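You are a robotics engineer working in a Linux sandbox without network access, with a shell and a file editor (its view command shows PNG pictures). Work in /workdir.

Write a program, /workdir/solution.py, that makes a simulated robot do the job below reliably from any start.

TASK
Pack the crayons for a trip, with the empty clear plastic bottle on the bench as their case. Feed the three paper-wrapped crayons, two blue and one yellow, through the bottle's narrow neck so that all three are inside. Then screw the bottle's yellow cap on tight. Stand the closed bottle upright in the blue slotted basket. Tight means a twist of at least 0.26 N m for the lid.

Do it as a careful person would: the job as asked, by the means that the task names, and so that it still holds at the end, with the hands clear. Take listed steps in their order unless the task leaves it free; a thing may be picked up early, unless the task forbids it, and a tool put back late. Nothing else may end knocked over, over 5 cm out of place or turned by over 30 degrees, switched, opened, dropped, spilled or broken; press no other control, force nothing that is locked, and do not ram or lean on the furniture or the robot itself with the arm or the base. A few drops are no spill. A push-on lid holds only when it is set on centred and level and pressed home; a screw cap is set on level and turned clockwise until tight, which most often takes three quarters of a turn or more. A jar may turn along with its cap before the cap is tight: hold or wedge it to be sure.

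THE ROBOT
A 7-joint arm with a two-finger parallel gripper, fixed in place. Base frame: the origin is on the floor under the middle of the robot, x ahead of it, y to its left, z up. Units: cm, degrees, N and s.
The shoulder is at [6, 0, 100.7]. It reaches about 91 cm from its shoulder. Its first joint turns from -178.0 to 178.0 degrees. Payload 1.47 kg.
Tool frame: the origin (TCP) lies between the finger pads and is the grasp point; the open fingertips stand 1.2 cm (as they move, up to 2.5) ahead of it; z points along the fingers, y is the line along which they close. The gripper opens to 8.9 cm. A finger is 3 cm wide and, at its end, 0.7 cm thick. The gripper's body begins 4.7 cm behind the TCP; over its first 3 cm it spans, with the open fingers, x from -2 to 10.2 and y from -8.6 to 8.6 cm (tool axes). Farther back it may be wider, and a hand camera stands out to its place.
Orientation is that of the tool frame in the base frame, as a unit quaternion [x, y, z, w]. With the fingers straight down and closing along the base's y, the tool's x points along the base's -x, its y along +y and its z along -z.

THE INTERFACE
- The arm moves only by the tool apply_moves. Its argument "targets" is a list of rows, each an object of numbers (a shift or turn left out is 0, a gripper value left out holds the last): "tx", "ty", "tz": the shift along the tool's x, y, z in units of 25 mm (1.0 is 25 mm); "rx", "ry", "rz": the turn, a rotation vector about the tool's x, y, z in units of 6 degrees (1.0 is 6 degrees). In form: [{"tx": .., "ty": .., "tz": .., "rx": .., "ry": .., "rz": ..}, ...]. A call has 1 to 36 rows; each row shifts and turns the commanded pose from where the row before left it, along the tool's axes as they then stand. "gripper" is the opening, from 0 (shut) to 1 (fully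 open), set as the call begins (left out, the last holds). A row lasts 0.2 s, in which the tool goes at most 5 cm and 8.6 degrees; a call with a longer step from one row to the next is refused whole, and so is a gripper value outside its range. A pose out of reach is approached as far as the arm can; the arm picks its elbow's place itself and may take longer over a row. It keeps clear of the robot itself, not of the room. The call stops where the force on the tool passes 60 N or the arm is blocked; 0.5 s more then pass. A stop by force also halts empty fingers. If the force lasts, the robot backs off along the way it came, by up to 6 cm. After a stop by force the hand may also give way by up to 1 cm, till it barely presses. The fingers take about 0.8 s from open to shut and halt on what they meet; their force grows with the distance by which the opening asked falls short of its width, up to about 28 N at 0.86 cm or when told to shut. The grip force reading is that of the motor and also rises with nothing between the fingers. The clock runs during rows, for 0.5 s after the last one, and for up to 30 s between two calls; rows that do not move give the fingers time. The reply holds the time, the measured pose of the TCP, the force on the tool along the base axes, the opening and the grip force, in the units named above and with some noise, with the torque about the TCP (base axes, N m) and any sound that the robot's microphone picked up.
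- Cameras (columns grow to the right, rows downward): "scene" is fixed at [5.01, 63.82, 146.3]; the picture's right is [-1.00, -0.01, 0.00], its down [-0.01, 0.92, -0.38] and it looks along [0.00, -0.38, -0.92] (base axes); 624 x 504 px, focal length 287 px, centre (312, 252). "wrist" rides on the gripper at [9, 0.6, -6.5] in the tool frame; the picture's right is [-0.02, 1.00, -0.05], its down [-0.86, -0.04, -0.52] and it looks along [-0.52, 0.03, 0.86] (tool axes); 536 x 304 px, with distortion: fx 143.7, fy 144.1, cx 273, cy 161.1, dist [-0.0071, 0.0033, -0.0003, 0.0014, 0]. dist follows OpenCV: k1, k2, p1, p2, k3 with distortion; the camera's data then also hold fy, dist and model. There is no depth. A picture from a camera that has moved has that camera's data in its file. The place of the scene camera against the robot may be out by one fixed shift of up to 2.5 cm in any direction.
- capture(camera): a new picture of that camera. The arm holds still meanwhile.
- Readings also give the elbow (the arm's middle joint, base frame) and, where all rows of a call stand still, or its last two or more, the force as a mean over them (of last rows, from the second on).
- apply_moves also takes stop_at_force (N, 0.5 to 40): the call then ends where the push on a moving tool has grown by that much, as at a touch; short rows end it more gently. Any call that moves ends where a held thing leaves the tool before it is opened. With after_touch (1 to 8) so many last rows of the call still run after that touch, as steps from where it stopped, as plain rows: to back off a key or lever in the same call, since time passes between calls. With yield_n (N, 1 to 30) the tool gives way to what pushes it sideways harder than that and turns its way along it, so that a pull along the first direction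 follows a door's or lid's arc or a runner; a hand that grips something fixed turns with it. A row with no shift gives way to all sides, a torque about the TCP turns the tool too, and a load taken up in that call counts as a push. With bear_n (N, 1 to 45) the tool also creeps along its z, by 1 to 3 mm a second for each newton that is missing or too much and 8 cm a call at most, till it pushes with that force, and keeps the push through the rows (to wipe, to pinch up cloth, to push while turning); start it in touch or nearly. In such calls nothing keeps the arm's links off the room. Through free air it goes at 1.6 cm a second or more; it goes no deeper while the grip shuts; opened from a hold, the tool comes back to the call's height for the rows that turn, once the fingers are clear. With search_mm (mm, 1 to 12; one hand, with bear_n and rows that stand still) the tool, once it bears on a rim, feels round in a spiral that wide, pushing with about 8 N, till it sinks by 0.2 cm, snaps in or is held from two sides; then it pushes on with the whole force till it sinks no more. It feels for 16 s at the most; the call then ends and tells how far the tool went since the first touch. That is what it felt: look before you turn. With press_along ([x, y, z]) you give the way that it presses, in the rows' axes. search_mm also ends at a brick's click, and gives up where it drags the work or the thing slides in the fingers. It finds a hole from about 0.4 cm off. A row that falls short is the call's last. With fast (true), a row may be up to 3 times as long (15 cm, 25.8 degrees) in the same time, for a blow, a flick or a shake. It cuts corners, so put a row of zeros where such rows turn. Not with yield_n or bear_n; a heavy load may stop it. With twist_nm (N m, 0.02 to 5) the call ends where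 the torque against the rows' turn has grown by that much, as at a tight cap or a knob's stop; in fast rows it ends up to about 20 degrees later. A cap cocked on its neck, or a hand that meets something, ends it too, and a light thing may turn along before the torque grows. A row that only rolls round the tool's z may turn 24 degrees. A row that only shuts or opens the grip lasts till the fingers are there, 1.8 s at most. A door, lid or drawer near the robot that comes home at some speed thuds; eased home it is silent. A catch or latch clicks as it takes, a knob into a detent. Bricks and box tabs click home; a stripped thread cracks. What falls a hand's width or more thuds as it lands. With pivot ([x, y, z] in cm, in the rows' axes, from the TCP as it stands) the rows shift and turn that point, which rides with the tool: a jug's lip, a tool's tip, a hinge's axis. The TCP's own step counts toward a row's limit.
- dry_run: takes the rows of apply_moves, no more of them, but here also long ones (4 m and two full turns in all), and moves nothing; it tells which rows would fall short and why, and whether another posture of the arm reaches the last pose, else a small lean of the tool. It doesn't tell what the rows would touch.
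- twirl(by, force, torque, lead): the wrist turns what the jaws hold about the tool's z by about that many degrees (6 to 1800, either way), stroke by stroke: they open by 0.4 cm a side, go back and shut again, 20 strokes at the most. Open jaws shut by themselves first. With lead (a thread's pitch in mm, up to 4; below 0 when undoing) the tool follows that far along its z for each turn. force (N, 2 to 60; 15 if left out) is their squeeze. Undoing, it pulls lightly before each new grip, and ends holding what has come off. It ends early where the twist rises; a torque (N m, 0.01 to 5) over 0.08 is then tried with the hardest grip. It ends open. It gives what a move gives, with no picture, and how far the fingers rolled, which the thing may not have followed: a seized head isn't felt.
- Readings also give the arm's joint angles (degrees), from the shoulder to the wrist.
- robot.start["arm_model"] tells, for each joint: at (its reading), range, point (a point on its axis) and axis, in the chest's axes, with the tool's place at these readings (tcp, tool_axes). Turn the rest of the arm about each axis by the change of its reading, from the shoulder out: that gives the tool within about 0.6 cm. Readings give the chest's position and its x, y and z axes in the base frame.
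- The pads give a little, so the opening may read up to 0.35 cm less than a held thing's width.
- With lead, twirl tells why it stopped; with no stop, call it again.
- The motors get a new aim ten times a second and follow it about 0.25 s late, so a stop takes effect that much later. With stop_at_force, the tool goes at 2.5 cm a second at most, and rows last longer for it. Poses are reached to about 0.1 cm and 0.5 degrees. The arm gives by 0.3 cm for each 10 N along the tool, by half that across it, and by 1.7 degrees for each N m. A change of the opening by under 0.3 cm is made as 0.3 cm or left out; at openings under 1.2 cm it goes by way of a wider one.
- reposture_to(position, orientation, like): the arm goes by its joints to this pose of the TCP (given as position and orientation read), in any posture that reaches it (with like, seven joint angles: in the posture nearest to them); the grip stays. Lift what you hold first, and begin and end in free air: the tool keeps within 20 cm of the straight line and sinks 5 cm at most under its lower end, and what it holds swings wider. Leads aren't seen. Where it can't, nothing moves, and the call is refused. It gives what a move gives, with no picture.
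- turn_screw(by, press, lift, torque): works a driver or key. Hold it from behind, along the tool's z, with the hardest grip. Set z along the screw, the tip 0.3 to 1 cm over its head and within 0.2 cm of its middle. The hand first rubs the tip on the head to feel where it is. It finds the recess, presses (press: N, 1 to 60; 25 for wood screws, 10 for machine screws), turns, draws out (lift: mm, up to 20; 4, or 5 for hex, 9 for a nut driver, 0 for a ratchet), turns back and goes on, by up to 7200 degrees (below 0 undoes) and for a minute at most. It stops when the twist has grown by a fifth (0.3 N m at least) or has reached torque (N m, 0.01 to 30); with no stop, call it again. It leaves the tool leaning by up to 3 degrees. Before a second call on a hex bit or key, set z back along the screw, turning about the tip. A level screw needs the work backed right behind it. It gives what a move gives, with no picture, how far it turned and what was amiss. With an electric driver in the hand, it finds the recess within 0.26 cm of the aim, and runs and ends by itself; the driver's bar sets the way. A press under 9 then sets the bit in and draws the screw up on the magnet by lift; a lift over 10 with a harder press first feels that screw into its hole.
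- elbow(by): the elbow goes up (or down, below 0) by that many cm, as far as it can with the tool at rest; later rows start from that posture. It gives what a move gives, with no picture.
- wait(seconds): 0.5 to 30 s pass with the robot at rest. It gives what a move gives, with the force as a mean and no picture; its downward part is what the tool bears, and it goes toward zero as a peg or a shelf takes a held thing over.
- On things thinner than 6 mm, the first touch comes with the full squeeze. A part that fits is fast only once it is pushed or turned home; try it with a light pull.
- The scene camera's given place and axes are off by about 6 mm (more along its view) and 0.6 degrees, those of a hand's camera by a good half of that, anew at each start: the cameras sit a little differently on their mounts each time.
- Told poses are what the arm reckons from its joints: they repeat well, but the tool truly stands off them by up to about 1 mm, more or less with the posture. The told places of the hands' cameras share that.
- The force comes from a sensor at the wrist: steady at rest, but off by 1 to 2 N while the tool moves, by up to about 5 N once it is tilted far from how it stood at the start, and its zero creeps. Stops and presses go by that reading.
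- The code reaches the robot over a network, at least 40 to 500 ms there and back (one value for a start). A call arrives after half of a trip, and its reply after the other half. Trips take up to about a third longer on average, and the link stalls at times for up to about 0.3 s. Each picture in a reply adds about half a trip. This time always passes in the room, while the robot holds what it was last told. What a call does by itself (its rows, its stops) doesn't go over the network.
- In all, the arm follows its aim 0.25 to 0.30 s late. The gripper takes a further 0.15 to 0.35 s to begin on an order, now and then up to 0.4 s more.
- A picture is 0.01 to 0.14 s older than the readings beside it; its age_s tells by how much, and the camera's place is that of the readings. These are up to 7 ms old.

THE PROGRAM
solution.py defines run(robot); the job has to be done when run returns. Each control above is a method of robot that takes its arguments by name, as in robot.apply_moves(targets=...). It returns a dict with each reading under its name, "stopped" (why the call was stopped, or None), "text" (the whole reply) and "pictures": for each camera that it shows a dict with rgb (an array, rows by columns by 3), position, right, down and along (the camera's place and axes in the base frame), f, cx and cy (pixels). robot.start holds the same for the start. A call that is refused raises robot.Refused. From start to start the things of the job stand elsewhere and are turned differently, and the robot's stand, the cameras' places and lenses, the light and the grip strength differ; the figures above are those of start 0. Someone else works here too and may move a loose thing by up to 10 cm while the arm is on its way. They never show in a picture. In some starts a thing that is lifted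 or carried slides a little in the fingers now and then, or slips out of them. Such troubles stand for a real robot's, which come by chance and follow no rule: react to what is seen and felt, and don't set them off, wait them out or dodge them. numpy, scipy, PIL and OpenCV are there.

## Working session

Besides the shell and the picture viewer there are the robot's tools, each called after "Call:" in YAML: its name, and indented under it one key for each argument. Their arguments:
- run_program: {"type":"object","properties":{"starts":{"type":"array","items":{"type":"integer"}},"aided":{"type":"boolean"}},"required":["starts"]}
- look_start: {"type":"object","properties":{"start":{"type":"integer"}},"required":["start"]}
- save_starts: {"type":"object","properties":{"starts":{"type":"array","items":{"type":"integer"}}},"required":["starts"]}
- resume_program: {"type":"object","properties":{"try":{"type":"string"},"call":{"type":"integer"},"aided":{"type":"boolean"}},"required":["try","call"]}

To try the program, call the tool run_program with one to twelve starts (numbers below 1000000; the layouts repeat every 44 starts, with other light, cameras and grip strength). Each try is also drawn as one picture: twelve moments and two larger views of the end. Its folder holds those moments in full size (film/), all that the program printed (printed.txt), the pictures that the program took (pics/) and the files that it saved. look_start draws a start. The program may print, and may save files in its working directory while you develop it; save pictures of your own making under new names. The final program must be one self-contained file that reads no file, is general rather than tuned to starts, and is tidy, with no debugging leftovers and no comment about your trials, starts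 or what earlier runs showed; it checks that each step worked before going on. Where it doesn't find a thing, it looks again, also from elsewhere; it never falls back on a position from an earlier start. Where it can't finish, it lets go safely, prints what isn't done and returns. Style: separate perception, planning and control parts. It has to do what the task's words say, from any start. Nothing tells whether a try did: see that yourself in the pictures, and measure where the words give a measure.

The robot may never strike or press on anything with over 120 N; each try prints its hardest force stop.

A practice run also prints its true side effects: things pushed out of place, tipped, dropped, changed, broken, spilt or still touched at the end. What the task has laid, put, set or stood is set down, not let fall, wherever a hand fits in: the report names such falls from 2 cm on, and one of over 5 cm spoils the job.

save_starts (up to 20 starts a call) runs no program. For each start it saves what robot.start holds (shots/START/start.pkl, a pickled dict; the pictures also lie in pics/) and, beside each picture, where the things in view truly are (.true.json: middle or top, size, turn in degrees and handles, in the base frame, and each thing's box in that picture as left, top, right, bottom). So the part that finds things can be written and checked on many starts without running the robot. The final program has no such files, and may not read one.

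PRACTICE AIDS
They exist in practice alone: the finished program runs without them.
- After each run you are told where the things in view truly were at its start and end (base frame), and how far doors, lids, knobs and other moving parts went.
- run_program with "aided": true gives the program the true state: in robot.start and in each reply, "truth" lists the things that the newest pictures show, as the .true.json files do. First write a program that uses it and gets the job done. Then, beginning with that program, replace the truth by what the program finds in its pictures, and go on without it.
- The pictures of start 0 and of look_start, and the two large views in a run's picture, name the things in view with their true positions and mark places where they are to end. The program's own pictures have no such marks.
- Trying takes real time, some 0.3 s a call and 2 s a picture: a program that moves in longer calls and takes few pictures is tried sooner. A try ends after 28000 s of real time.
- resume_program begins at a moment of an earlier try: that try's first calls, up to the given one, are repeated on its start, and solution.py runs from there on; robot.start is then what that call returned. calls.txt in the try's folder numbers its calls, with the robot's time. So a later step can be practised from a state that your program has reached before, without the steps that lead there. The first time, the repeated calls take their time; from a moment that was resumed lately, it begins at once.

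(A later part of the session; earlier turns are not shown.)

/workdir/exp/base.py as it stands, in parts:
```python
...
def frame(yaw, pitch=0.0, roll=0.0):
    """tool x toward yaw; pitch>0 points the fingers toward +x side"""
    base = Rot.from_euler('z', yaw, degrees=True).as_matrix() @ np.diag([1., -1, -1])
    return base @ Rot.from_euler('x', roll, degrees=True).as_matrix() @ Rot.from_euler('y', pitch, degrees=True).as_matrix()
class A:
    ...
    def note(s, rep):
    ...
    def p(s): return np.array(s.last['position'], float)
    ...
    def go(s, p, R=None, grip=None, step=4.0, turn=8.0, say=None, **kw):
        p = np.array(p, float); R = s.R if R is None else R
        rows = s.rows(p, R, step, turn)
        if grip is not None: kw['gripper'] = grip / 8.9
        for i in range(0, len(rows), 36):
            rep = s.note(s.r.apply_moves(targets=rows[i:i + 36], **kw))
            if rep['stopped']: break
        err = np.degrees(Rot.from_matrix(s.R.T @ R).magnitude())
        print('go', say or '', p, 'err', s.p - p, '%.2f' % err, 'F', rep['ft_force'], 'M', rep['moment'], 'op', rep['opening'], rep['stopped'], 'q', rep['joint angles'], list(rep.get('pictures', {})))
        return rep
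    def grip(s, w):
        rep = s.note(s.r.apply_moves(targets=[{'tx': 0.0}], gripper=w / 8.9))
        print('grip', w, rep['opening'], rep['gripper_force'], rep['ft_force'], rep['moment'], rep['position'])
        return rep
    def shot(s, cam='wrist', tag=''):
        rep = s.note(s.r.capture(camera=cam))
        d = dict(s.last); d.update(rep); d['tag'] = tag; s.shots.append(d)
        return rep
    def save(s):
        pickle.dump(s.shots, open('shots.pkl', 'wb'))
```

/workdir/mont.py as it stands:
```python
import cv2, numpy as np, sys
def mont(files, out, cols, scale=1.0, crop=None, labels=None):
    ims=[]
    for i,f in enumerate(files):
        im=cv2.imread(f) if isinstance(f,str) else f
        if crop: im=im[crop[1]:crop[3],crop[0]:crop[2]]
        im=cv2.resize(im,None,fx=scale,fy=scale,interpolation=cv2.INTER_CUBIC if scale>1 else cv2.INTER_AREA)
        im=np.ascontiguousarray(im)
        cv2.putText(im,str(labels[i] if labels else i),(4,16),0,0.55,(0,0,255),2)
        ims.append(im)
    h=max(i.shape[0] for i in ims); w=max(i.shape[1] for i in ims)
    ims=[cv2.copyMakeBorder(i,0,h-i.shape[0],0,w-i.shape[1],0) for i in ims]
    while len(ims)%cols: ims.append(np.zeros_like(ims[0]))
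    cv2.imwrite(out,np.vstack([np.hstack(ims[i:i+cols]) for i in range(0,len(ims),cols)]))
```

```bash
cd /workdir; cut -c1-260 runs/006_start88/printed.txt; ls runs/006_start88/pics; python3 -c "
from mont import *
import glob
f=sorted(glob.glob('runs/006_start88/pics/*wrist.png'))
mont(f,'tmp/m1.png',3,labels=[x[-13:-10] for x in f])"
```

```text
[{'name': 'crayon', 'centre': [16.7, 66.3, 76.3], 'size': [9.2, 0.8, 0.8], 'yaw': 179.0, 'tilt': 0, 'foot_top_z': [75.9, 76.7]}, {'name': 'crayon', 'centre': [7.4, 58.5, 76.3], 'size': [9.2, 0.8, 0.8], 'yaw': -131.0, 'tilt': 0, 'foot_top_z': [75.9, 76.7]}, {'n
go  [ 20.  50. 112.] err [ 0.03 -0.06  0.01] 0.26 F [0.2, -1.7, -0.7] M [0.26, 0.03, 0.02] op 8.87 None q [50.4, -15.2, 20.2, 118.0, 12.9, 47.0, -14.8] []
taken
go  [12. 58. 92.] err [0.02 0.03 0.08] 0.10 F [-0.3, -1.5, -0.8] M [0.23, -0.03, -0.02] op 8.87 None q [55.7, 10.8, 27.9, 125.5, -22.3, 15.8, 21.7] []
go  [10. 50. 82.] err [-0.05  0.05 -0.04] 0.36 F [-0.1, 0.1, -0.2] M [-0.03, -0.02, 0.0] op 0.0 None q [57.0, 20.4, 29.6, 119.9, -14.5, 43.0, 5.5] []
grip 0 0.0 22.5 [0.0, 0.1, 0.0] [-0.01, 0.01, 0.0] [9.94, 50.04, 81.96]
go  [ 8. 47. 80.] err [ 0.03 -0.07 -0.06] 0.12 F [0.0, 0.2, -0.5] M [-0.04, 0.01, 0.0] op 0.0 None q [49.8, 19.5, 37.9, 127.7, -19.4, 38.3, -33.5] []
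go  [ 8. 47. 76.] err [ 0.02 -0.04  2.37] 0.12 F [-0.1, -0.1, 0.3] M [-0.03, -0.02, 0.0] op 0.0 stopped in row 13: the force on the tool changed by as much as was asked; the commanded pose now lies on the row's line, as far along as the tool got q [51.0, 21.8,
touch 0 2.469999999999999
time: 17.1
position: [8.02, 46.96, 78.37]
orientation: [0.383, 0.924, 0.0, 0.001]
ft_force: [-0.1, -0.1, 0.3]
moment: [-0.03, -0.02, 0.0]
opening: 0.0
gripper_force: 22.7
joint angles: [51.0, 21.8, 36.4, 127.7, -21.8, 36.5, -31.8]
elbow: [12.89, 13.51, 126.29]
joints allow a turn about the tool's z of: [230.0, -170.0]
chest position: [0.01, 0.01, 100.7]
chest axes: [[1.0, 0.0, 0.0], [0.0, 1.0, 0.0], [0.0, 0.0, 1.0]]
stopped in row 13: the force on the tool changed by as much as was asked; the commanded pose now lies on the row's line, as far along as the tool got
go  [ 8. 47. 80.] err [-0.03 -0.04 -0.01] 0.12 F [-0.2, 0.3, -0.1] M [-0.05, -0.03, 0.0] op 0.0 None q [49.8, 19.5, 38.0, 127.5, -19.4, 38.5, -33.4] []
grip 2.0 2.0 0.1 [-0.4, 0.2, -0.2] [-0.04, -0.06, -0.01] [7.95, 46.99, 79.99]
go  [ 8. 47. 80.] err [-0.05 -0.01 -0.01] 0.12 F [-0.2, 0.5, 0.0] M [-0.07, -0.03, 0.0] op 2.0 None q [49.8, 19.6, 38.0, 127.5, -19.4, 38.6, -33.3] []
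go  [ 8. 47. 76.] err [-0.03  0.02  2.46] 0.12 F [0.1, -0.2, 0.2] M [0.0, 0.02, 0.0] op 2.0 stopped in row 12: the force on the tool changed by as much as was asked; the commanded pose now lies on the row's line, as far along as the tool got q [51.0, 21.8, 36.
touch 2.0 2.559999999999988
go  [ 8. 47. 80.] err [0.07 0.01 0.  ] 0.12 F [0.2, 0.8, -0.1] M [-0.11, 0.02, 0.0] op 2.0 None q [49.6, 19.6, 38.1, 127.5, -19.5, 38.6, -33.4] []
grip 3.2 3.19 0.1 [-0.1, 0.0, -0.2] [-0.01, -0.01, -0.01] [8.07, 47.01, 79.99]
go  [ 8. 47. 80.] err [ 0.07  0.01 -0.01] 0.12 F [-0.1, 0.0, -0.3] M [0.0, -0.01, -0.01] op 3.19 None q [49.5, 19.6, 38.2, 127.6, -19.3, 38.4, -33.6] []
go  [ 8. 47. 76.] err [ 0.03 -0.03  2.43] 0.12 F [-0.2, 0.1, 0.3] M [-0.06, -0.03, -0.01] op 3.19 stopped in row 13: the force on the tool changed by as much as was asked; the commanded pose now lies on the row's line, as far along as the tool got q [50.7, 21.
touch 3.2 2.530000000000001
go  [ 8. 47. 80.] err [-0.03 -0.04 -0.05] 0.12 F [-0.1, 0.4, 0.0] M [-0.07, -0.02, 0.0] op 3.19 None q [49.5, 19.6, 38.3, 127.7, -19.3, 38.3, -33.4] []
grip 4.5 4.47 0.1 [-0.1, 0.3, 0.0] [-0.05, -0.01, 0.0] [7.95, 46.99, 79.95]
go  [ 8. 47. 80.] err [0.   0.07 0.05] 0.12 F [0.3, 0.2, 0.0] M [-0.04, 0.04, -0.01] op 4.47 None q [49.4, 19.6, 38.3, 127.4, -19.3, 38.6, -33.5] []
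go  [ 8. 47. 76.] err [ 0.02 -0.01  2.31] 0.12 F [-0.2, -0.1, -0.1] M [-0.02, -0.02, -0.01] op 4.47 stopped in row 15: the force on the tool changed by as much as was asked; the commanded pose now lies on the row's line, as far along as the tool got q [50.8, 2
touch 4.5 2.4099999999999966
go  [ 8. 47. 80.] err [-0.01 -0.01 -0.06] 0.36 F [-0.1, 0.2, -0.3] M [-0.03, -0.02, -0.01] op 4.47 None q [49.8, 19.8, 38.1, 127.3, -19.9, 38.9, -32.9] []
grip 8.9 8.87 0.1 [-0.1, 0.0, -0.2] [-0.01, -0.02, -0.01] [7.95, 47.0, 80.03]
go  [ 8. 47. 80.] err [ 0.02  0.08 -0.09] 0.18 F [-0.1, 0.1, -0.3] M [-0.02, -0.02, 0.0] op 8.87 None q [49.5, 19.8, 38.2, 127.4, -19.6, 38.4, -33.3] []
go  [ 8. 47. 76.] err [0.   0.03 1.16] 0.18 F [-0.3, 0.2, 0.2] M [-0.05, -0.03, 0.0] op 8.87 stopped in row 22: the force on the tool changed by as much as was asked; the commanded pose now lies on the row's line, as far along as the tool got q [51.7, 23.7, 35
touch 8.9 1.259999999999991
go  [ 8. 47. 80.] err [ 0.01 -0.05 -0.01] 0.45 F [-0.2, 0.2, -0.1] M [-0.03, -0.03, 0.0] op 8.87 None q [49.1, 19.6, 38.6, 127.7, -19.5, 38.4, -33.8] []
go  [ 10.  50. 108.] err [-0.08  0.04  0.08] 0.30 F [-0.1, 0.2, -0.1] M [-0.05, -0.01, 0.01] op 8.87 None q [47.3, 5.9, 40.7, 92.9, -4.0, 82.5, -1.4] []
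go  [ 31.7  35.3 109.2] err [0.   0.   0.09] 0.42 F [-0.7, -1.2, -0.7] M [0.18, -0.1, -0.01] op 8.87 None q [34.8, -31.3, 14.5, 135.2, 17.7, 46.7, -20.0] []
go  [ 31.7  35.3 103.2] err [ 0.02 -0.01 -0.14] 0.46 F [-0.7, -1.1, -1.1] M [0.17, -0.11, -0.01] op 8.87 None q [35.8, -29.3, 15.9, 144.0, 19.6, 36.0, -21.0] []
go  [ 31.7  35.3 101.2] err [-0.01  0.03  0.09] 0.50 F [0.1, 0.2, -0.2] M [-0.03, 0.01, 0.0] op 8.87 None q [30.2, -8.7, 22.3, 118.2, 3.7, 69.6, -9.2] []
go  [ 31.7  35.3 101.2] err [-0.03  0.04 -0.01] 0.42 F [-0.1, 0.2, -0.2] M [-0.04, 0.0, 0.0] op 8.87 None q [35.8, -7.9, 17.1, 117.6, 2.7, 70.2, -97.9] []
go  [ 31.7  35.3 100.2] err [0.03 0.04 0.03] 0.25 F [0.1, 0.4, -0.3] M [-0.06, 0.03, 0.01] op 8.87 None q [23.2, -8.7, 29.0, 119.4, 4.5, 68.1, 80.1] []
go  [ 41.7  39.6 105.2] err [-0.04 -0.03 -0.08] 0.19 F [0.2, 0.3, -0.1] M [-0.04, 0.04, 0.0] op 4.99 None q [22.3, 12.2, 29.3, 89.7, -6.0, 79.8, -67.9] []
{'crayon': {'name': 'crayon', 'centre': [21.2, 41.7, 76.3], 'size': [9.2, 0.8, 0.8], 'yaw': 116.0, 'tilt': 0, 'foot_top_z': [75.9, 76.7]}, 'water bottle': {'name': 'water bottle', 'centre': [31.7, 35.3, 86.6], 'size': [6.4, 6.4, 21.3], 'yaw': -170.0, 'tilt': 0
000_scene.json
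000_scene.png
000_wrist.json
000_wrist.png
002_wrist.json
002_wrist.png
003_scene.json
003_scene.png
005_wrist.json
005_wrist.png
008_wrist.json
008_wrist.png
014_wrist.json
014_wrist.png
020_wrist.json
020_wrist.png
026_wrist.json
026_wrist.png
032_wrist.json
032_wrist.png
038_wrist.json
038_wrist.png
042_wrist.json
042_wrist.png
044_wrist.json
044_wrist.png
046_wrist.json
046_wrist.png
049_wrist.json
049_wrist.png
052_wrist.json
052_wrist.png
053_scene.json
053_scene.png
055_wrist.json
055_wrist.png
```

View /workdir/tmp/m1.png

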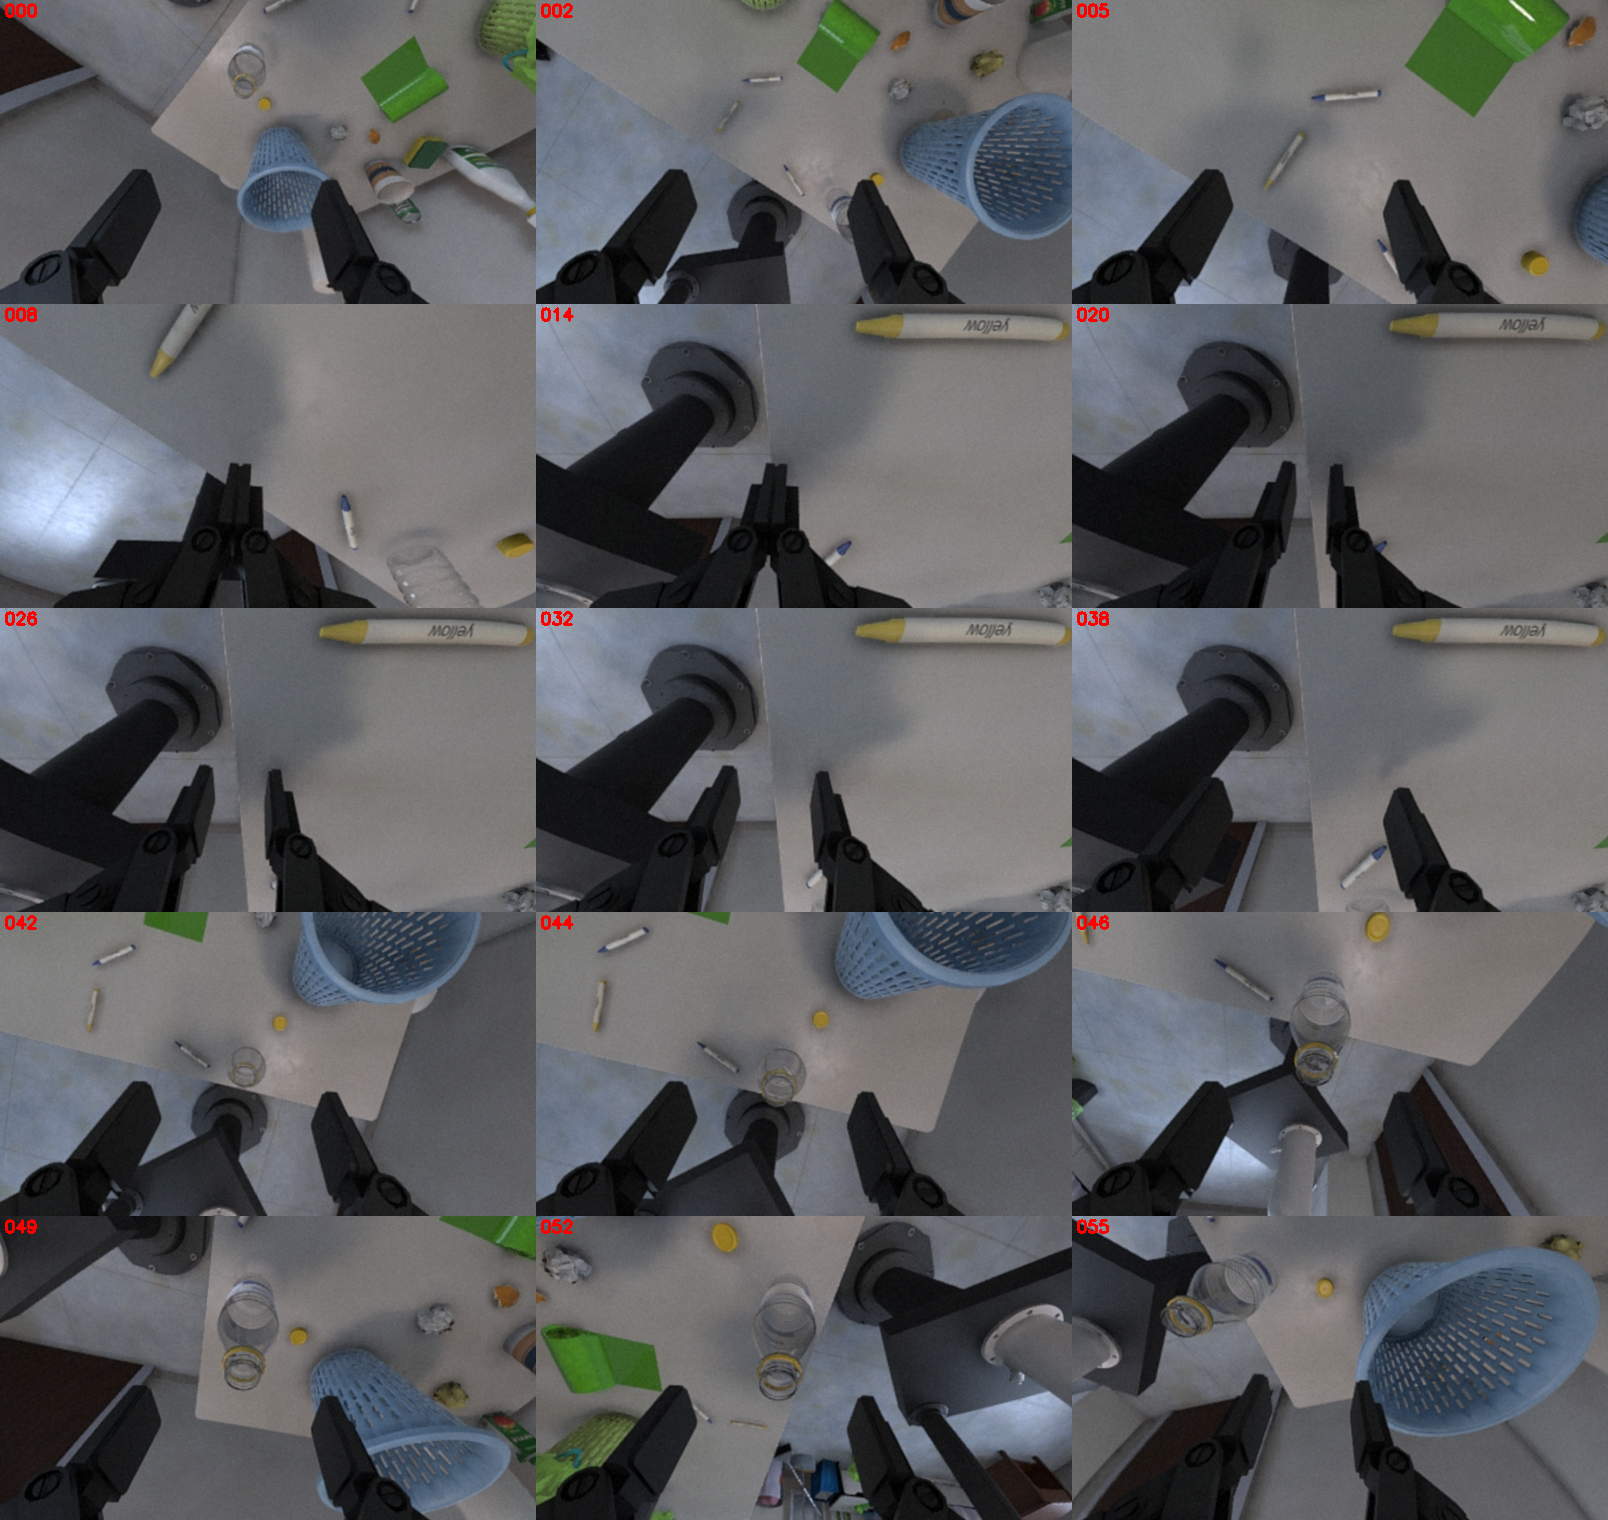

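View /workdir/runs/006_start88/film.png

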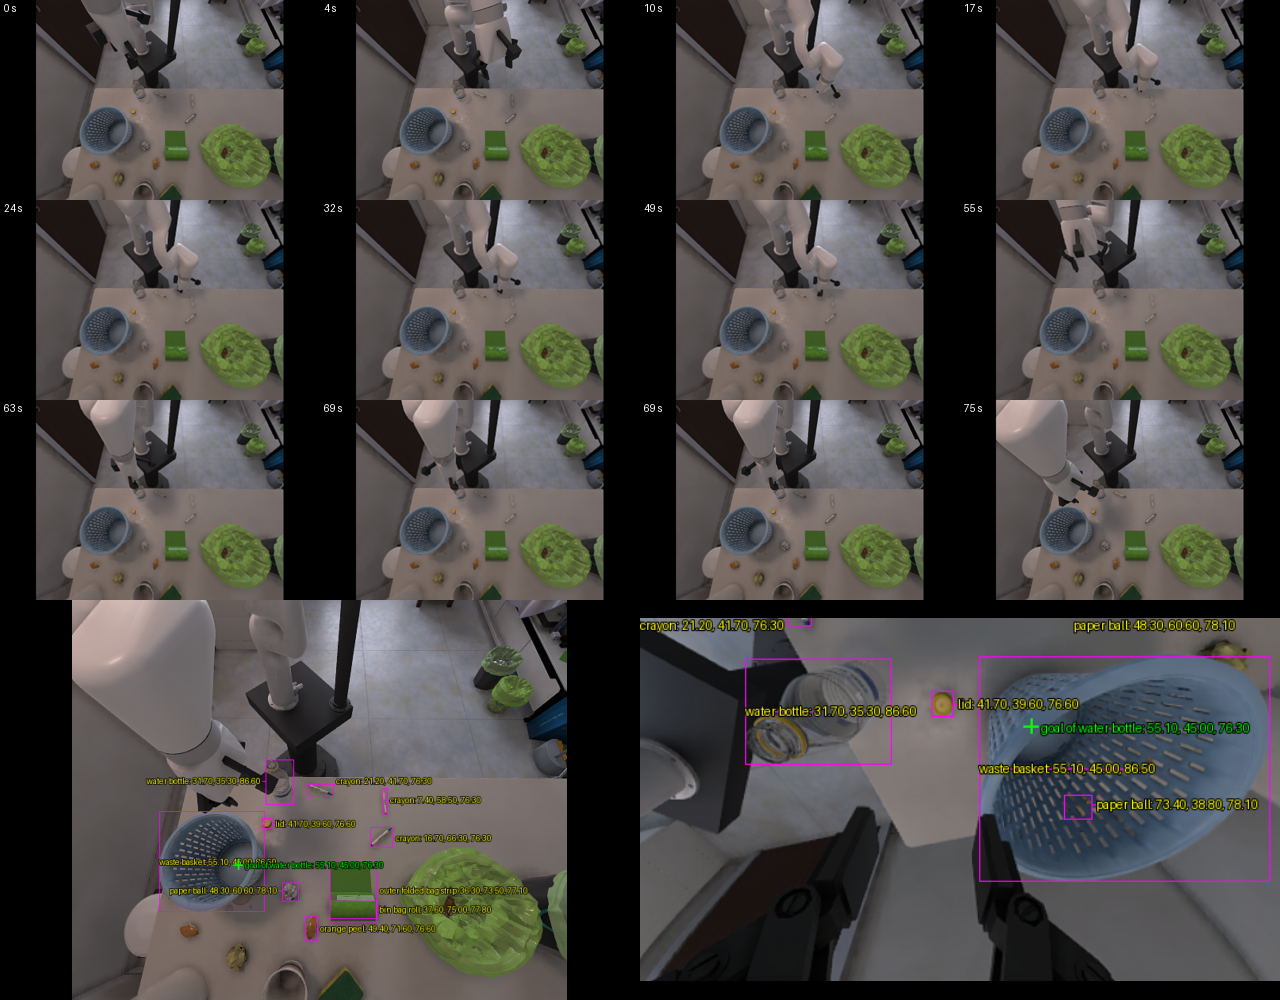

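```bash
cd /workdir; sed -i "s/rep\['stopped'\], 'q'/(rep['stopped'] or '')[:50], 'q'/" exp/base.py; cat > exp/e2.py <<'E'
def run(robot):
    a = A(robot)
    try: body(a, robot)
    finally: a.save()
def short(r):
    L = r['text'].split('\n')
    print('   ', ' | '.join(l for l in L if not l.startswith(('chest', 'elbow', 'orientation'))))
def body(a, robot):
    B = np.array(a.truth['water bottle']['centre']); z0, zt = a.truth['water bottle']['foot_top_z']
    C = np.array(a.truth['lid']['centre'])
    for roll in (0, 90, -90):
        R = frame(50, 90) @ Rot.from_euler('z', roll, degrees=True).as_matrix()
        a.go([48, 55, 112], R, grip=2.5); a.shot('scene', 'hand')
    R = frame(50, 90)
    a.go([48, 55, 112], R, grip=5); a.shot('scene', 'hand')
    a.go([C[0], C[1], zt + 8], frame(60, 0), grip=5); a.shot()
    a.go([C[0], C[1], z0 + 8], frame(60, 0)); a.shot()
    a.go([C[0], C[1], z0 + 2.7], frame(60, 0), step=1); a.shot()
    a.grip(0); a.shot()
    a.go([C[0], C[1], zt + 8]); a.shot()
    a.go([B[0], B[1], zt + 5], frame(76 + 150, 0) if False else frame(150, 0)); a.shot()
    a.go([B[0], B[1], zt + 3.2], frame(225, 0)); a.shot()
    r = a.go([B[0], B[1], zt + 0], step=0.1, stop_at_force=3); a.shot(); short(r)
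    print('tcp over top', a.p[2] - zt)
    for k in range(3):
        r = a.note(robot.apply_moves(targets=[{'rz': 1.5}] * 10, bear_n=8, twist_nm=0.4)); short(r); a.shot()
        print('tcp over top', a.p[2] - zt, a.truth['water bottle'], a.truth['lid'])
E
cat exp/base.py exp/e2.py > solution.py
```

```text
(no output)
```

Call:
run_program:
  starts: [14]
  aided: true

```text
start 14: the program ran to its end; ended at 46 s after 30 calls; force stops 0; side effects: bottle/cap is still touched; picture: runs/007_start14/film.png
truly, at the start (base frame, cm): crayon middle [21.2, 39.1, 75.6], turned 89.0 degrees; crayon middle [0.3, 54.6, 75.6], turned 3.0 degrees; crayon middle [8.2, 59.1, 75.6], turned -53.0 degrees; water bottle middle [17.5, 46.9, 85.8], turned -60.0 degrees; blue waste basket top [54.8, 30.7, 75.5], turned 45.0 degrees; waste basket middle [54.8, 30.7, 85.7], turned 45.0 degrees; lid middle [37.0, 37.4, 75.8], turned 40.0 degrees
truly, at the end (base frame, cm): crayon middle [21.2, 39.1, 75.6], turned 89.0 degrees; bottle top [17.5, 46.9, 75.6], turned -62.0 degrees; crayon middle [0.3, 54.6, 75.6], turned 3.0 degrees; crayon middle [8.2, 59.1, 75.6], turned -53.0 degrees; water bottle middle [17.5, 46.9, 85.8], turned -62.0 degrees; blue waste basket top [54.8, 30.7, 75.5], turned 45.0 degrees; lid middle [17.5, 46.9, 96.3], turned 64.0 degrees; green basket's bag middle [23.8, 78.4, 89.0]; green basket's bag drawstring middle [24.0, 79.3, 89.3]; waste basket middle [24.0, 78.3, 85.7], turned 44.0 degrees; outer folded bag strip middle [39.2, 62.5, 76.4], its own corners [[27.4, 59.5, 75.2], [35.7, 50.8, 75.2], [43.4, 58.2, 75.2], [35.2, 66.9, 75.2]], 37% lying open; orange peel middle [23.9, 78.3, 83.2], turned 114.0 degrees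; bin bag roll middle [40.7, 63.9, 77.1], turned -46.0 degrees; inner folded bag strip middle [40.7, 63.8, 76.8], its own corners [[35.2, 66.9, 75.2], [43.5, 58.3, 75.2], [45.1, 59.7, 75.3], [36.8, 68.4, 75.3]], 15% lying open; wad of stained kitchen paper middle [24.1, 78.5, 79.1], turned 129.0 degrees; paper ball middle [48.6, 50.0, 77.5], turned 3.0 degrees
truly, parts that move: spray bottle trigger turns from 0 (shut) to 20 (open) degrees: -0 at the start, -0 to -0 on the way, -0 at the end
pped in row 7: the force on the tool changed by q [53.1, 40.2, 45.9, 66.4, 152.1, -84.0, 49.7] []
    time: 38.9 | position: [17.52, 46.96, 99.2] | ft_force: [0.0, -0.1, -0.2] | moment: [0.01, 0.0, 0.0] | opening: 3.13 | gripper_force: 28.0 | joint angles: [53.1, 40.2, 45.9, 66.4, 152.1, -84.0, 49.7] | joints allow a turn about the tool's z of: [140.0, -240.0] | stopped in row 7: the force on the tool changed by as much as was asked; the commanded pose now lies on the row's line, as far along as the tool got
tcp over top 2.700000000000003
    time: 42.0 | position: [17.51, 46.92, 98.52] | ft_force: [0.1, -0.3, 7.1] | moment: [-0.13, 0.02, 0.0] | opening: 3.13 | gripper_force: 27.7 | joint angles: [61.8, 36.1, 26.9, 67.1, 164.2, -80.3, 132.2] | joints allow a turn about the tool's z of: [50.0, -330.0]
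tcp over top 2.019999999999996 {'name': 'water bottle', 'centre': [17.5, 46.9, 85.8], 'size': [6.4, 6.4, 21.3], 'yaw': -62.0, 'tilt': 0, 'foot_top_z': [75.2, 96.5]} {'name': 'lid', 'centre': [17.5, 46.9, 96.4], 'size': [3.2, 3.2, 1.3], 'yaw': 114.0, 'tilt': 0, 'foot_top_z': [95.7, 97.0]}
    time: 44.2 | position: [17.56, 46.89, 98.47] | ft_force: [-0.5, 0.2, 8.5] | moment: [-0.15, 0.11, -0.01] | opening: 3.13 | gripper_force: 27.5 | joint angles: [69.7, 34.4, 11.5, 67.0, 173.5, -79.1, 176.7] | out of reach, approached as far as the arm can: row 6 (row 6: joint 5, 7 at its end (1 is at the shoulder); short by 0.0 cm and 3.0 degrees) | joints allow a turn about the tool's z of: [0.0, -360.0]
tcp over top 1.9699999999999989 {'name': 'water bottle', 'centre': [17.5, 46.9, 85.8], 'size': [6.4, 6.4, 21.3], 'yaw': -62.0, 'tilt': 0, 'foot_top_z': [75.2, 96.5]} {'name': 'lid', 'centre': [17.5, 46.9, 96.3], 'size': [3.2, 3.2, 1.3], 'yaw': 64.0, 'tilt': 0, 'foot_top_z': [95.7, 97.0]}
    time: 45.5 | position: [17.55, 46.91, 98.47] | ft_force: [-0.6, 0.1, 8.5] | moment: [-0.12, 0.1, -0.02] | opening: 3.13 | gripper_force: 27.8 | joint angles: [69.8, 34.3, 11.5, 67.0, 173.5, -79.0, 176.8] | out of reach, approached as far as the arm can: row 1 (row 1: joint 5, 7 at its end (1 is at the shoulder); short by 0.0 cm and 9.0 degrees) | joints allow a turn about the tool's z of: [0.0, -360.0]
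tcp over top 1.9699999999999989 {'name': 'water bottle', 'centre': [17.5, 46.9, 85.8], 'size': [6.4, 6.4, 21.3], 'yaw': -62.0, 'tilt': 0, 'foot_top_z': [75.2, 96.5]} {'name': 'lid', 'centre': [17.5, 46.9, 96.3], 'size': [3.2, 3.2, 1.3], 'yaw': 64.0, 'tilt': 0, 'foot_top_z': [95.7, 97.0]}
```

```bash
cd /workdir; cut -c1-260 runs/007_start14/printed.txt | head -20; cat runs/007_start14/calls.txt | cut -c1-150; python3 -c "
from mont import *
import glob
f=sorted(glob.glob('runs/007_start14/pics/*wrist.png'))
mont(f,'tmp/m1.png',3,labels=[x[-13:-10] for x in f])
f=sorted(glob.glob('runs/007_start14/pics/*scene.png'))[1:]
mont(f,'tmp/m2.png',2,labels=[x[-13:-10] for x in f])"
```

```text
go  [ 48.  55. 112.] err [ 0.19 -0.11  0.08] 0.13 F [1.6, -0.4, 0.7] M [-0.08, 0.07, 0.15] op 2.48  q [118.8, 30.6, -74.5, 106.7, 173.7, 27.3, -145.1] []
go  [ 48.  55. 112.] err [-0.08  0.08 -0.16] 0.28 F [1.4, 0.0, 0.4] M [-0.04, 0.04, 0.16] op 2.48  q [116.8, 27.6, -71.1, 106.9, 175.9, 27.5, -60.2] []
go  [ 48.  55. 112.] err [-0.06  0.08  0.15] 0.30 F [0.9, 0.2, 0.6] M [-0.07, 0.06, 0.1] op 2.48  q [116.6, 26.9, -70.8, 106.4, 175.2, 26.7, 119.5] []
go  [ 48.  55. 112.] err [-0.06 -0.01  0.06] 34.00 F [1.0, 0.1, 0.5] M [-0.06, 0.05, 0.11] op 4.96  q [116.5, 26.6, -70.7, 106.7, 175.2, 27.0, 175.4] []
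go  [ 37.   37.4 104.5] err [ 0.01 -0.04  0.13] 0.19 F [0.1, -0.1, 1.5] M [0.01, 0.01, 0.0] op 4.96  q [47.8, 37.8, 5.9, 50.7, 176.2, -91.5, 172.6] []
go  [37.  37.4 83.2] err [-0.1   0.04 -0.12] 0.36 F [0.3, -0.4, 0.0] M [0.07, 0.04, 0.0] op 4.96  q [46.5, 40.9, 6.8, 81.6, 174.5, -58.0, 174.8] []
go  [37.  37.4 77.9] err [-0.01  0.04  0.03] 0.15 F [0.0, 0.0, -0.3] M [-0.01, 0.0, 0.0] op 4.96  q [46.2, 45.4, 6.9, 82.8, 173.9, -52.2, 174.7] []
grip 0 3.13 28.2 [0.0, 0.1, -0.3] [-0.01, -0.01, 0.0] [36.99, 37.43, 77.96]
go  [ 37.   37.4 104.5] err [-0.04 -0.08 -0.08] 0.11 F [0.3, 0.1, -0.4] M [0.0, 0.03, 0.0] op 3.13  q [45.7, 37.8, 10.5, 51.5, 173.8, -91.3, 173.7] []
go  [ 17.5  46.9 101.5] err [-0.01 -0.08  0.07] 0.37 F [0.1, -0.2, -0.3] M [0.04, 0.01, 0.0] op 3.13  q [59.6, 36.9, 32.9, 62.2, 161.0, -85.5, 118.3] []
go  [17.5 46.9 99.7] err [ 0.01  0.04 -0.02] 0.27 F [0.1, -0.1, 0.2] M [0.02, 0.02, 0.0] op 3.13  q [53.3, 40.1, 45.9, 65.7, 152.1, -84.7, 49.6] []
go  [17.5 46.9 96.5] err [0.02 0.06 2.7 ] 0.16 F [0.0, -0.1, -0.2] M [0.01, 0.0, 0.0] op 3.13 stopped in row 7: the force on the tool changed by q [53.1, 40.2, 45.9, 66.4, 152.1, -84.0, 49.7] []
    time: 38.9 | position: [17.52, 46.96, 99.2] | ft_force: [0.0, -0.1, -0.2] | moment: [0.01, 0.0, 0.0] | opening: 3.13 | gripper_force: 28.0 | joint angles: [53.1, 40.2, 45.9, 66.4, 152.1, -84.0, 49.7] | joints allow a turn about the tool's z of: [140.0, -24
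tcp over top 2.700000000000003
    time: 42.0 | position: [17.51, 46.92, 98.52] | ft_force: [0.1, -0.3, 7.1] | moment: [-0.13, 0.02, 0.0] | opening: 3.13 | gripper_force: 27.7 | joint angles: [61.8, 36.1, 26.9, 67.1, 164.2, -80.3, 132.2] | joints allow a turn about the tool's z of: [50.0, -
tcp over top 2.019999999999996 {'name': 'water bottle', 'centre': [17.5, 46.9, 85.8], 'size': [6.4, 6.4, 21.3], 'yaw': -62.0, 'tilt': 0, 'foot_top_z': [75.2, 96.5]} {'name': 'lid', 'centre': [17.5, 46.9, 96.4], 'size': [3.2, 3.2, 1.3], 'yaw': 114.0, 'tilt': 0,
    time: 44.2 | position: [17.56, 46.89, 98.47] | ft_force: [-0.5, 0.2, 8.5] | moment: [-0.15, 0.11, -0.01] | opening: 3.13 | gripper_force: 27.5 | joint angles: [69.7, 34.4, 11.5, 67.0, 173.5, -79.1, 176.7] | out of reach, approached as far as the arm can: r
tcp over top 1.9699999999999989 {'name': 'water bottle', 'centre': [17.5, 46.9, 85.8], 'size': [6.4, 6.4, 21.3], 'yaw': -62.0, 'tilt': 0, 'foot_top_z': [75.2, 96.5]} {'name': 'lid', 'centre': [17.5, 46.9, 96.3], 'size': [3.2, 3.2, 1.3], 'yaw': 64.0, 'tilt': 0,
    time: 45.5 | position: [17.55, 46.91, 98.47] | ft_force: [-0.6, 0.1, 8.5] | moment: [-0.12, 0.1, -0.02] | opening: 3.13 | gripper_force: 27.8 | joint angles: [69.8, 34.3, 11.5, 67.0, 173.5, -79.0, 176.8] | out of reach, approached as far as the arm can: ro
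tcp over top 1.9699999999999989 {'name': 'water bottle', 'centre': [17.5, 46.9, 85.8], 'size': [6.4, 6.4, 21.3], 'yaw': -62.0, 'tilt': 0, 'foot_top_z': [75.2, 96.5]} {'name': 'lid', 'centre': [17.5, 46.9, 96.3], 'size': [3.2, 3.2, 1.3], 'yaw': 64.0, 'tilt': 0,
1 5.3 s apply_moves
2 5.5 s capture
3 8.8 s apply_moves
4 9.1 s capture
5 14.5 s apply_moves
6 14.7 s capture
7 17.2 s apply_moves
8 17.5 s capture
9 20.8 s apply_moves
10 21.0 s capture
11 23.1 s apply_moves
12 23.3 s capture
13 25.3 s apply_moves
14 25.5 s capture
15 27.2 s apply_moves
16 27.5 s capture
17 29.7 s apply_moves
18 29.9 s capture
19 33.2 s apply_moves
20 33.5 s capture
21 36.3 s apply_moves
22 36.6 s capture
23 38.9 s apply_moves
24 39.1 s capture
25 42.0 s apply_moves
26 42.2 s capture
27 44.2 s apply_moves
28 44.4 s capture
29 45.5 s apply_moves
30 45.7 s capture
```

View /workdir/tmp/m1.png

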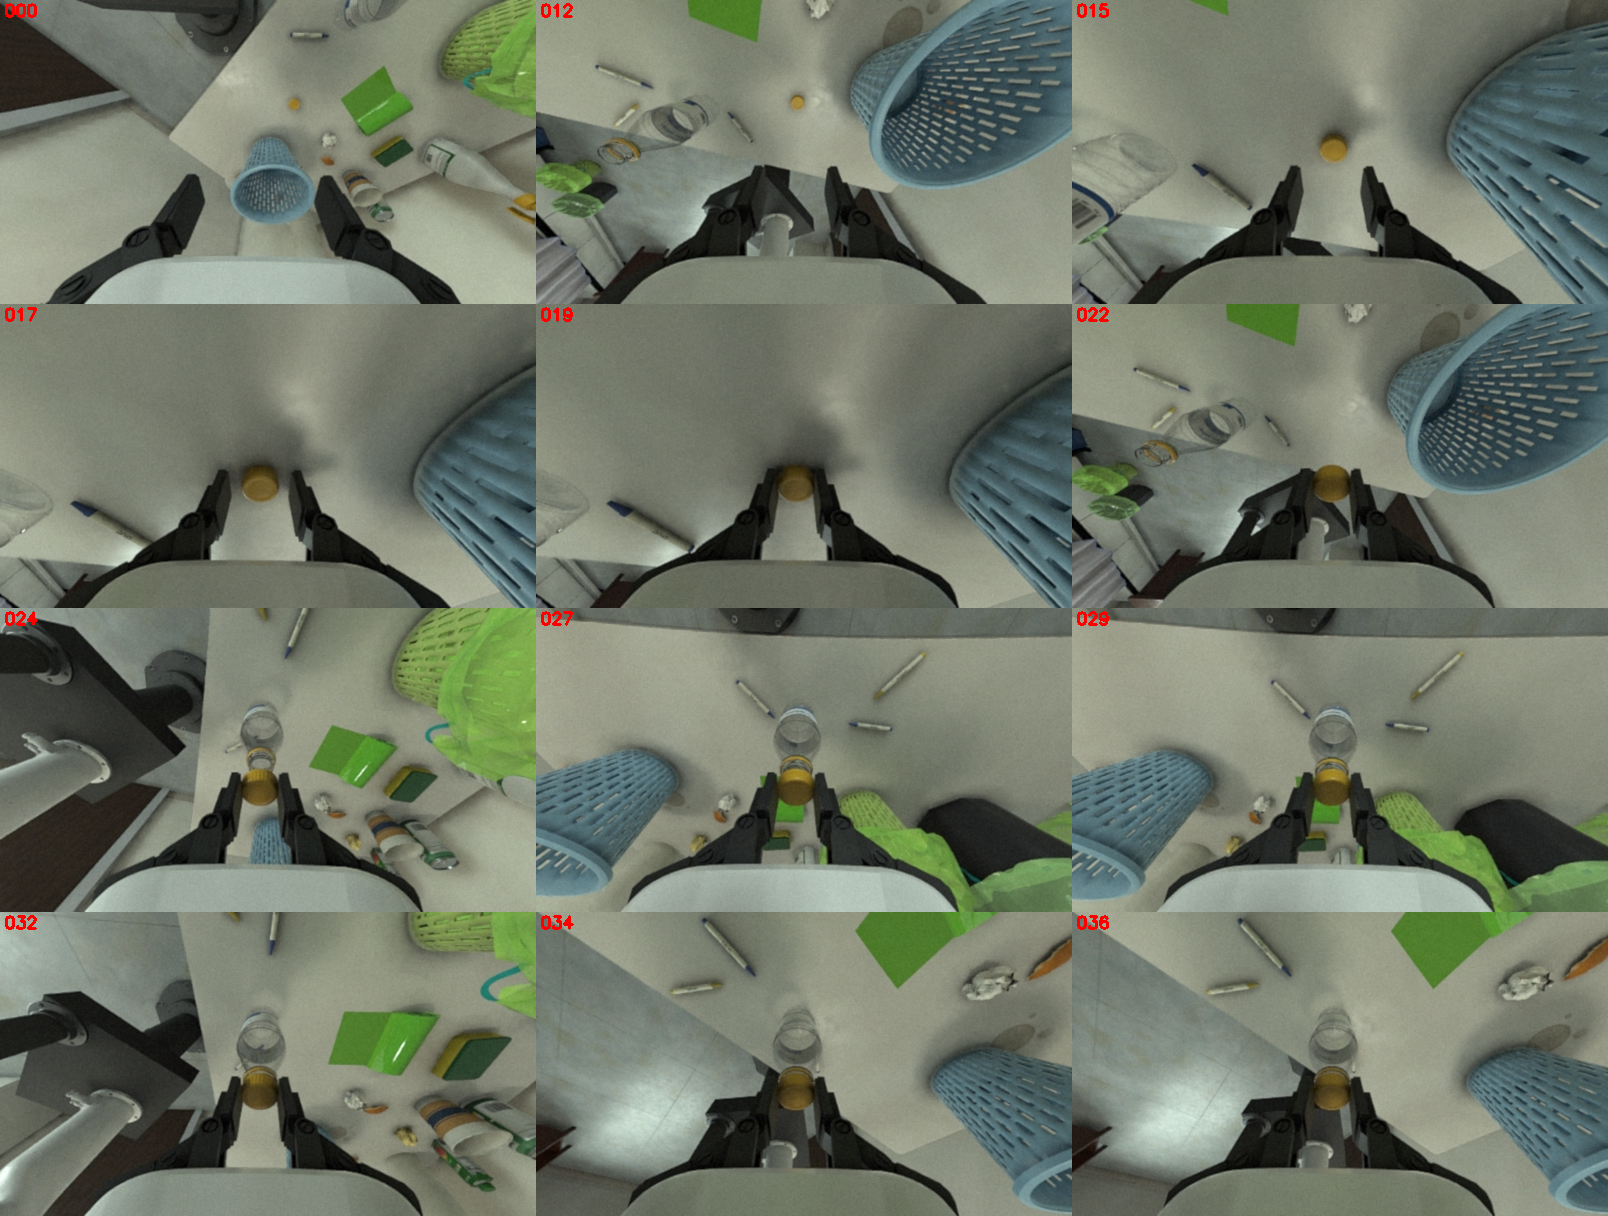

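View /workdir/tmp/m2.png

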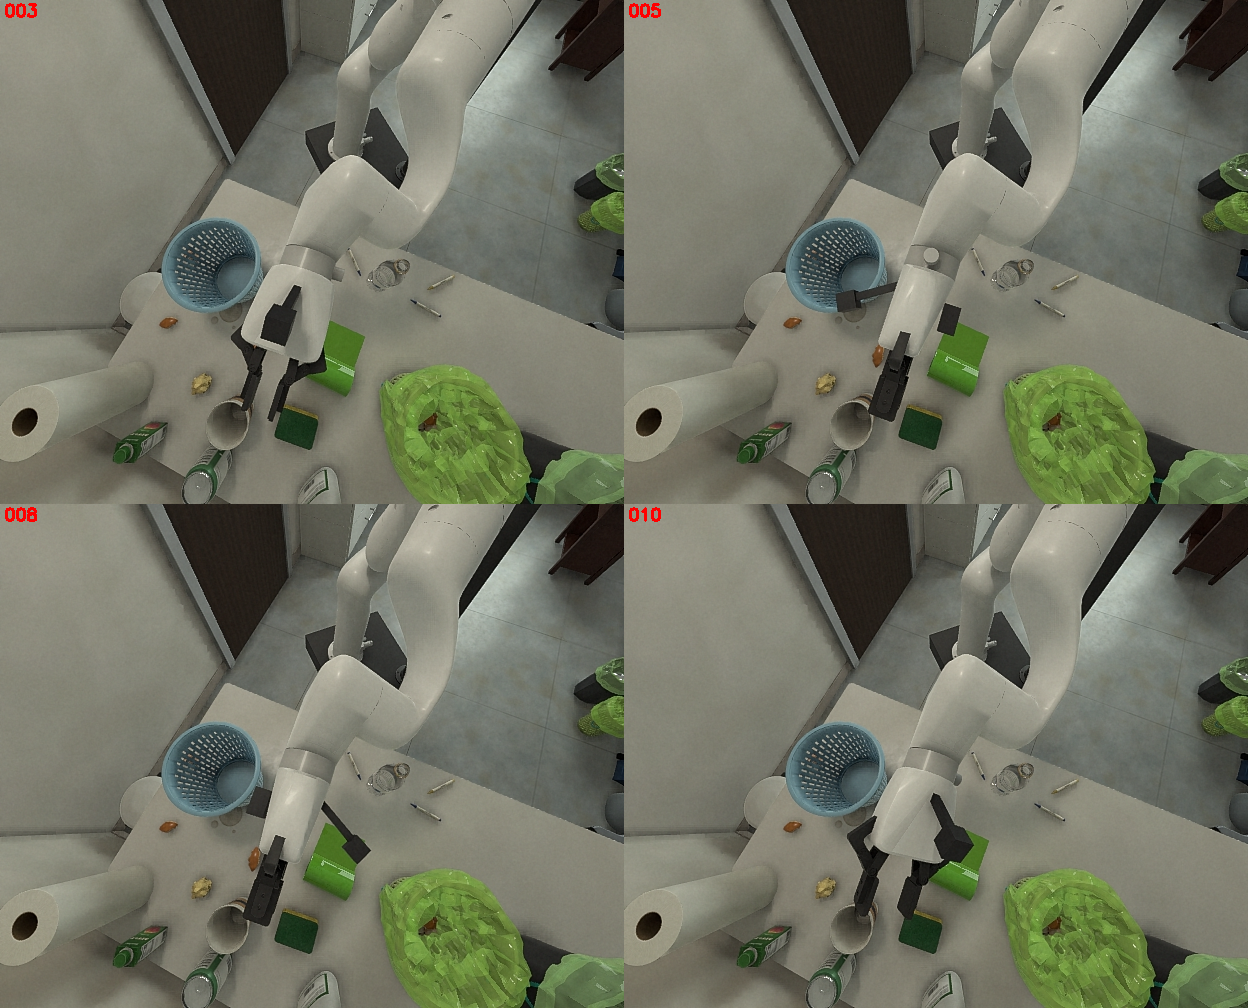

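```bash
cd /workdir; cat > tmp/rect.py <<'E'
import pickle,numpy as np,cv2
from scipy.spatial.transform import Rotation as Rot
S=[s for s in pickle.load(open('runs/007_start14/shots.pkl','rb')) if s['tag']=='hand']
ims=[]
for s,ax in zip(S[:3],(1,0,0)):
    c=s['pictures']['scene'];R=Rot.from_quat(s['orientation']).as_matrix();p=np.array(s['position'])
    k=20
    u,z=np.meshgrid(np.arange(-14,14,1/k),np.arange(-36,5,1/k))
    P=p+u[...,None]*R[:,ax]+z[...,None]*R[:,2]-c['position']
    X=P@c['right']/(P@c['along'])*c['f']+c['cx'];Y=P@c['down']/(P@c['along'])*c['f']+c['cy']
    im=cv2.remap(c['rgb'][...,::-1].copy(),X.astype('f4'),Y.astype('f4'),cv2.INTER_CUBIC)
    for g in range(-14,14,2): cv2.line(im,((g+14)*k,0),((g+14)*k,2000),(0,0,255) if g%10==0 else (200,200,0),1); cv2.putText(im,str(g),((g+14)*k,12),0,0.4,(0,255,255))
    for g in range(-36,5,2): cv2.line(im,(0,(g+36)*k),(2000,(g+36)*k),(0,0,255) if g%10==0 else (200,200,0),1); cv2.putText(im,str(g),(0,(g+36)*k),0,0.4,(0,255,255))
    ims.append(im); print(R.T@(c['position']-p))
cv2.imwrite('tmp/m1.png',np.hstack(ims))
E
python3 tmp/rect.py
cat > exp/e3.py <<'E'
def run(robot):
    a = A(robot)
    try: body(a, robot)
    finally: a.save()
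def short(r):
    L = r['text'].split('\n')
    print('   ', ' | '.join(l for l in L if not l.startswith(('chest', 'elbow', 'orientation', 'joint angles', 'time'))))
def state(a):
    a.shot(); b, l = a.truth['water bottle'], a.truth['lid']
    print('  bottle', b['centre'], b['yaw'], b['tilt'], 'lid', l['centre'], l['yaw'], 'rel', (l['yaw'] - b['yaw']) % 360, 'tool', np.degrees(np.arctan2(a.R[1, 0], a.R[0, 0])).round(1))
def body(a, robot):
    for bear in (8, 8, 20, 30, 40):
        a.go(a.p + [0, 0, 0.0], grip=4.2); a.grip(4.2)
        a.note(robot.apply_moves(targets=[{'rz': -3}] * 8))
        a.go([17.5, 46.9, 98.3]); a.grip(0); state(a)
        r = a.note(robot.apply_moves(targets=[{'rz': 0}] * 6, bear_n=bear)); short(r)
        for k in range(3):
            r = a.note(robot.apply_moves(targets=[{'rz': 1}] * 7, bear_n=bear, twist_nm=0.5)); short(r); state(a)
E
cat exp/base.py exp/e3.py > solution.py
```

```text
[33.34       -2.82711364 -9.86489881]
[ -2.66978437 -33.58715279  -9.7663923 ]
[ 2.5003563  33.25431579 -9.90518046]
```

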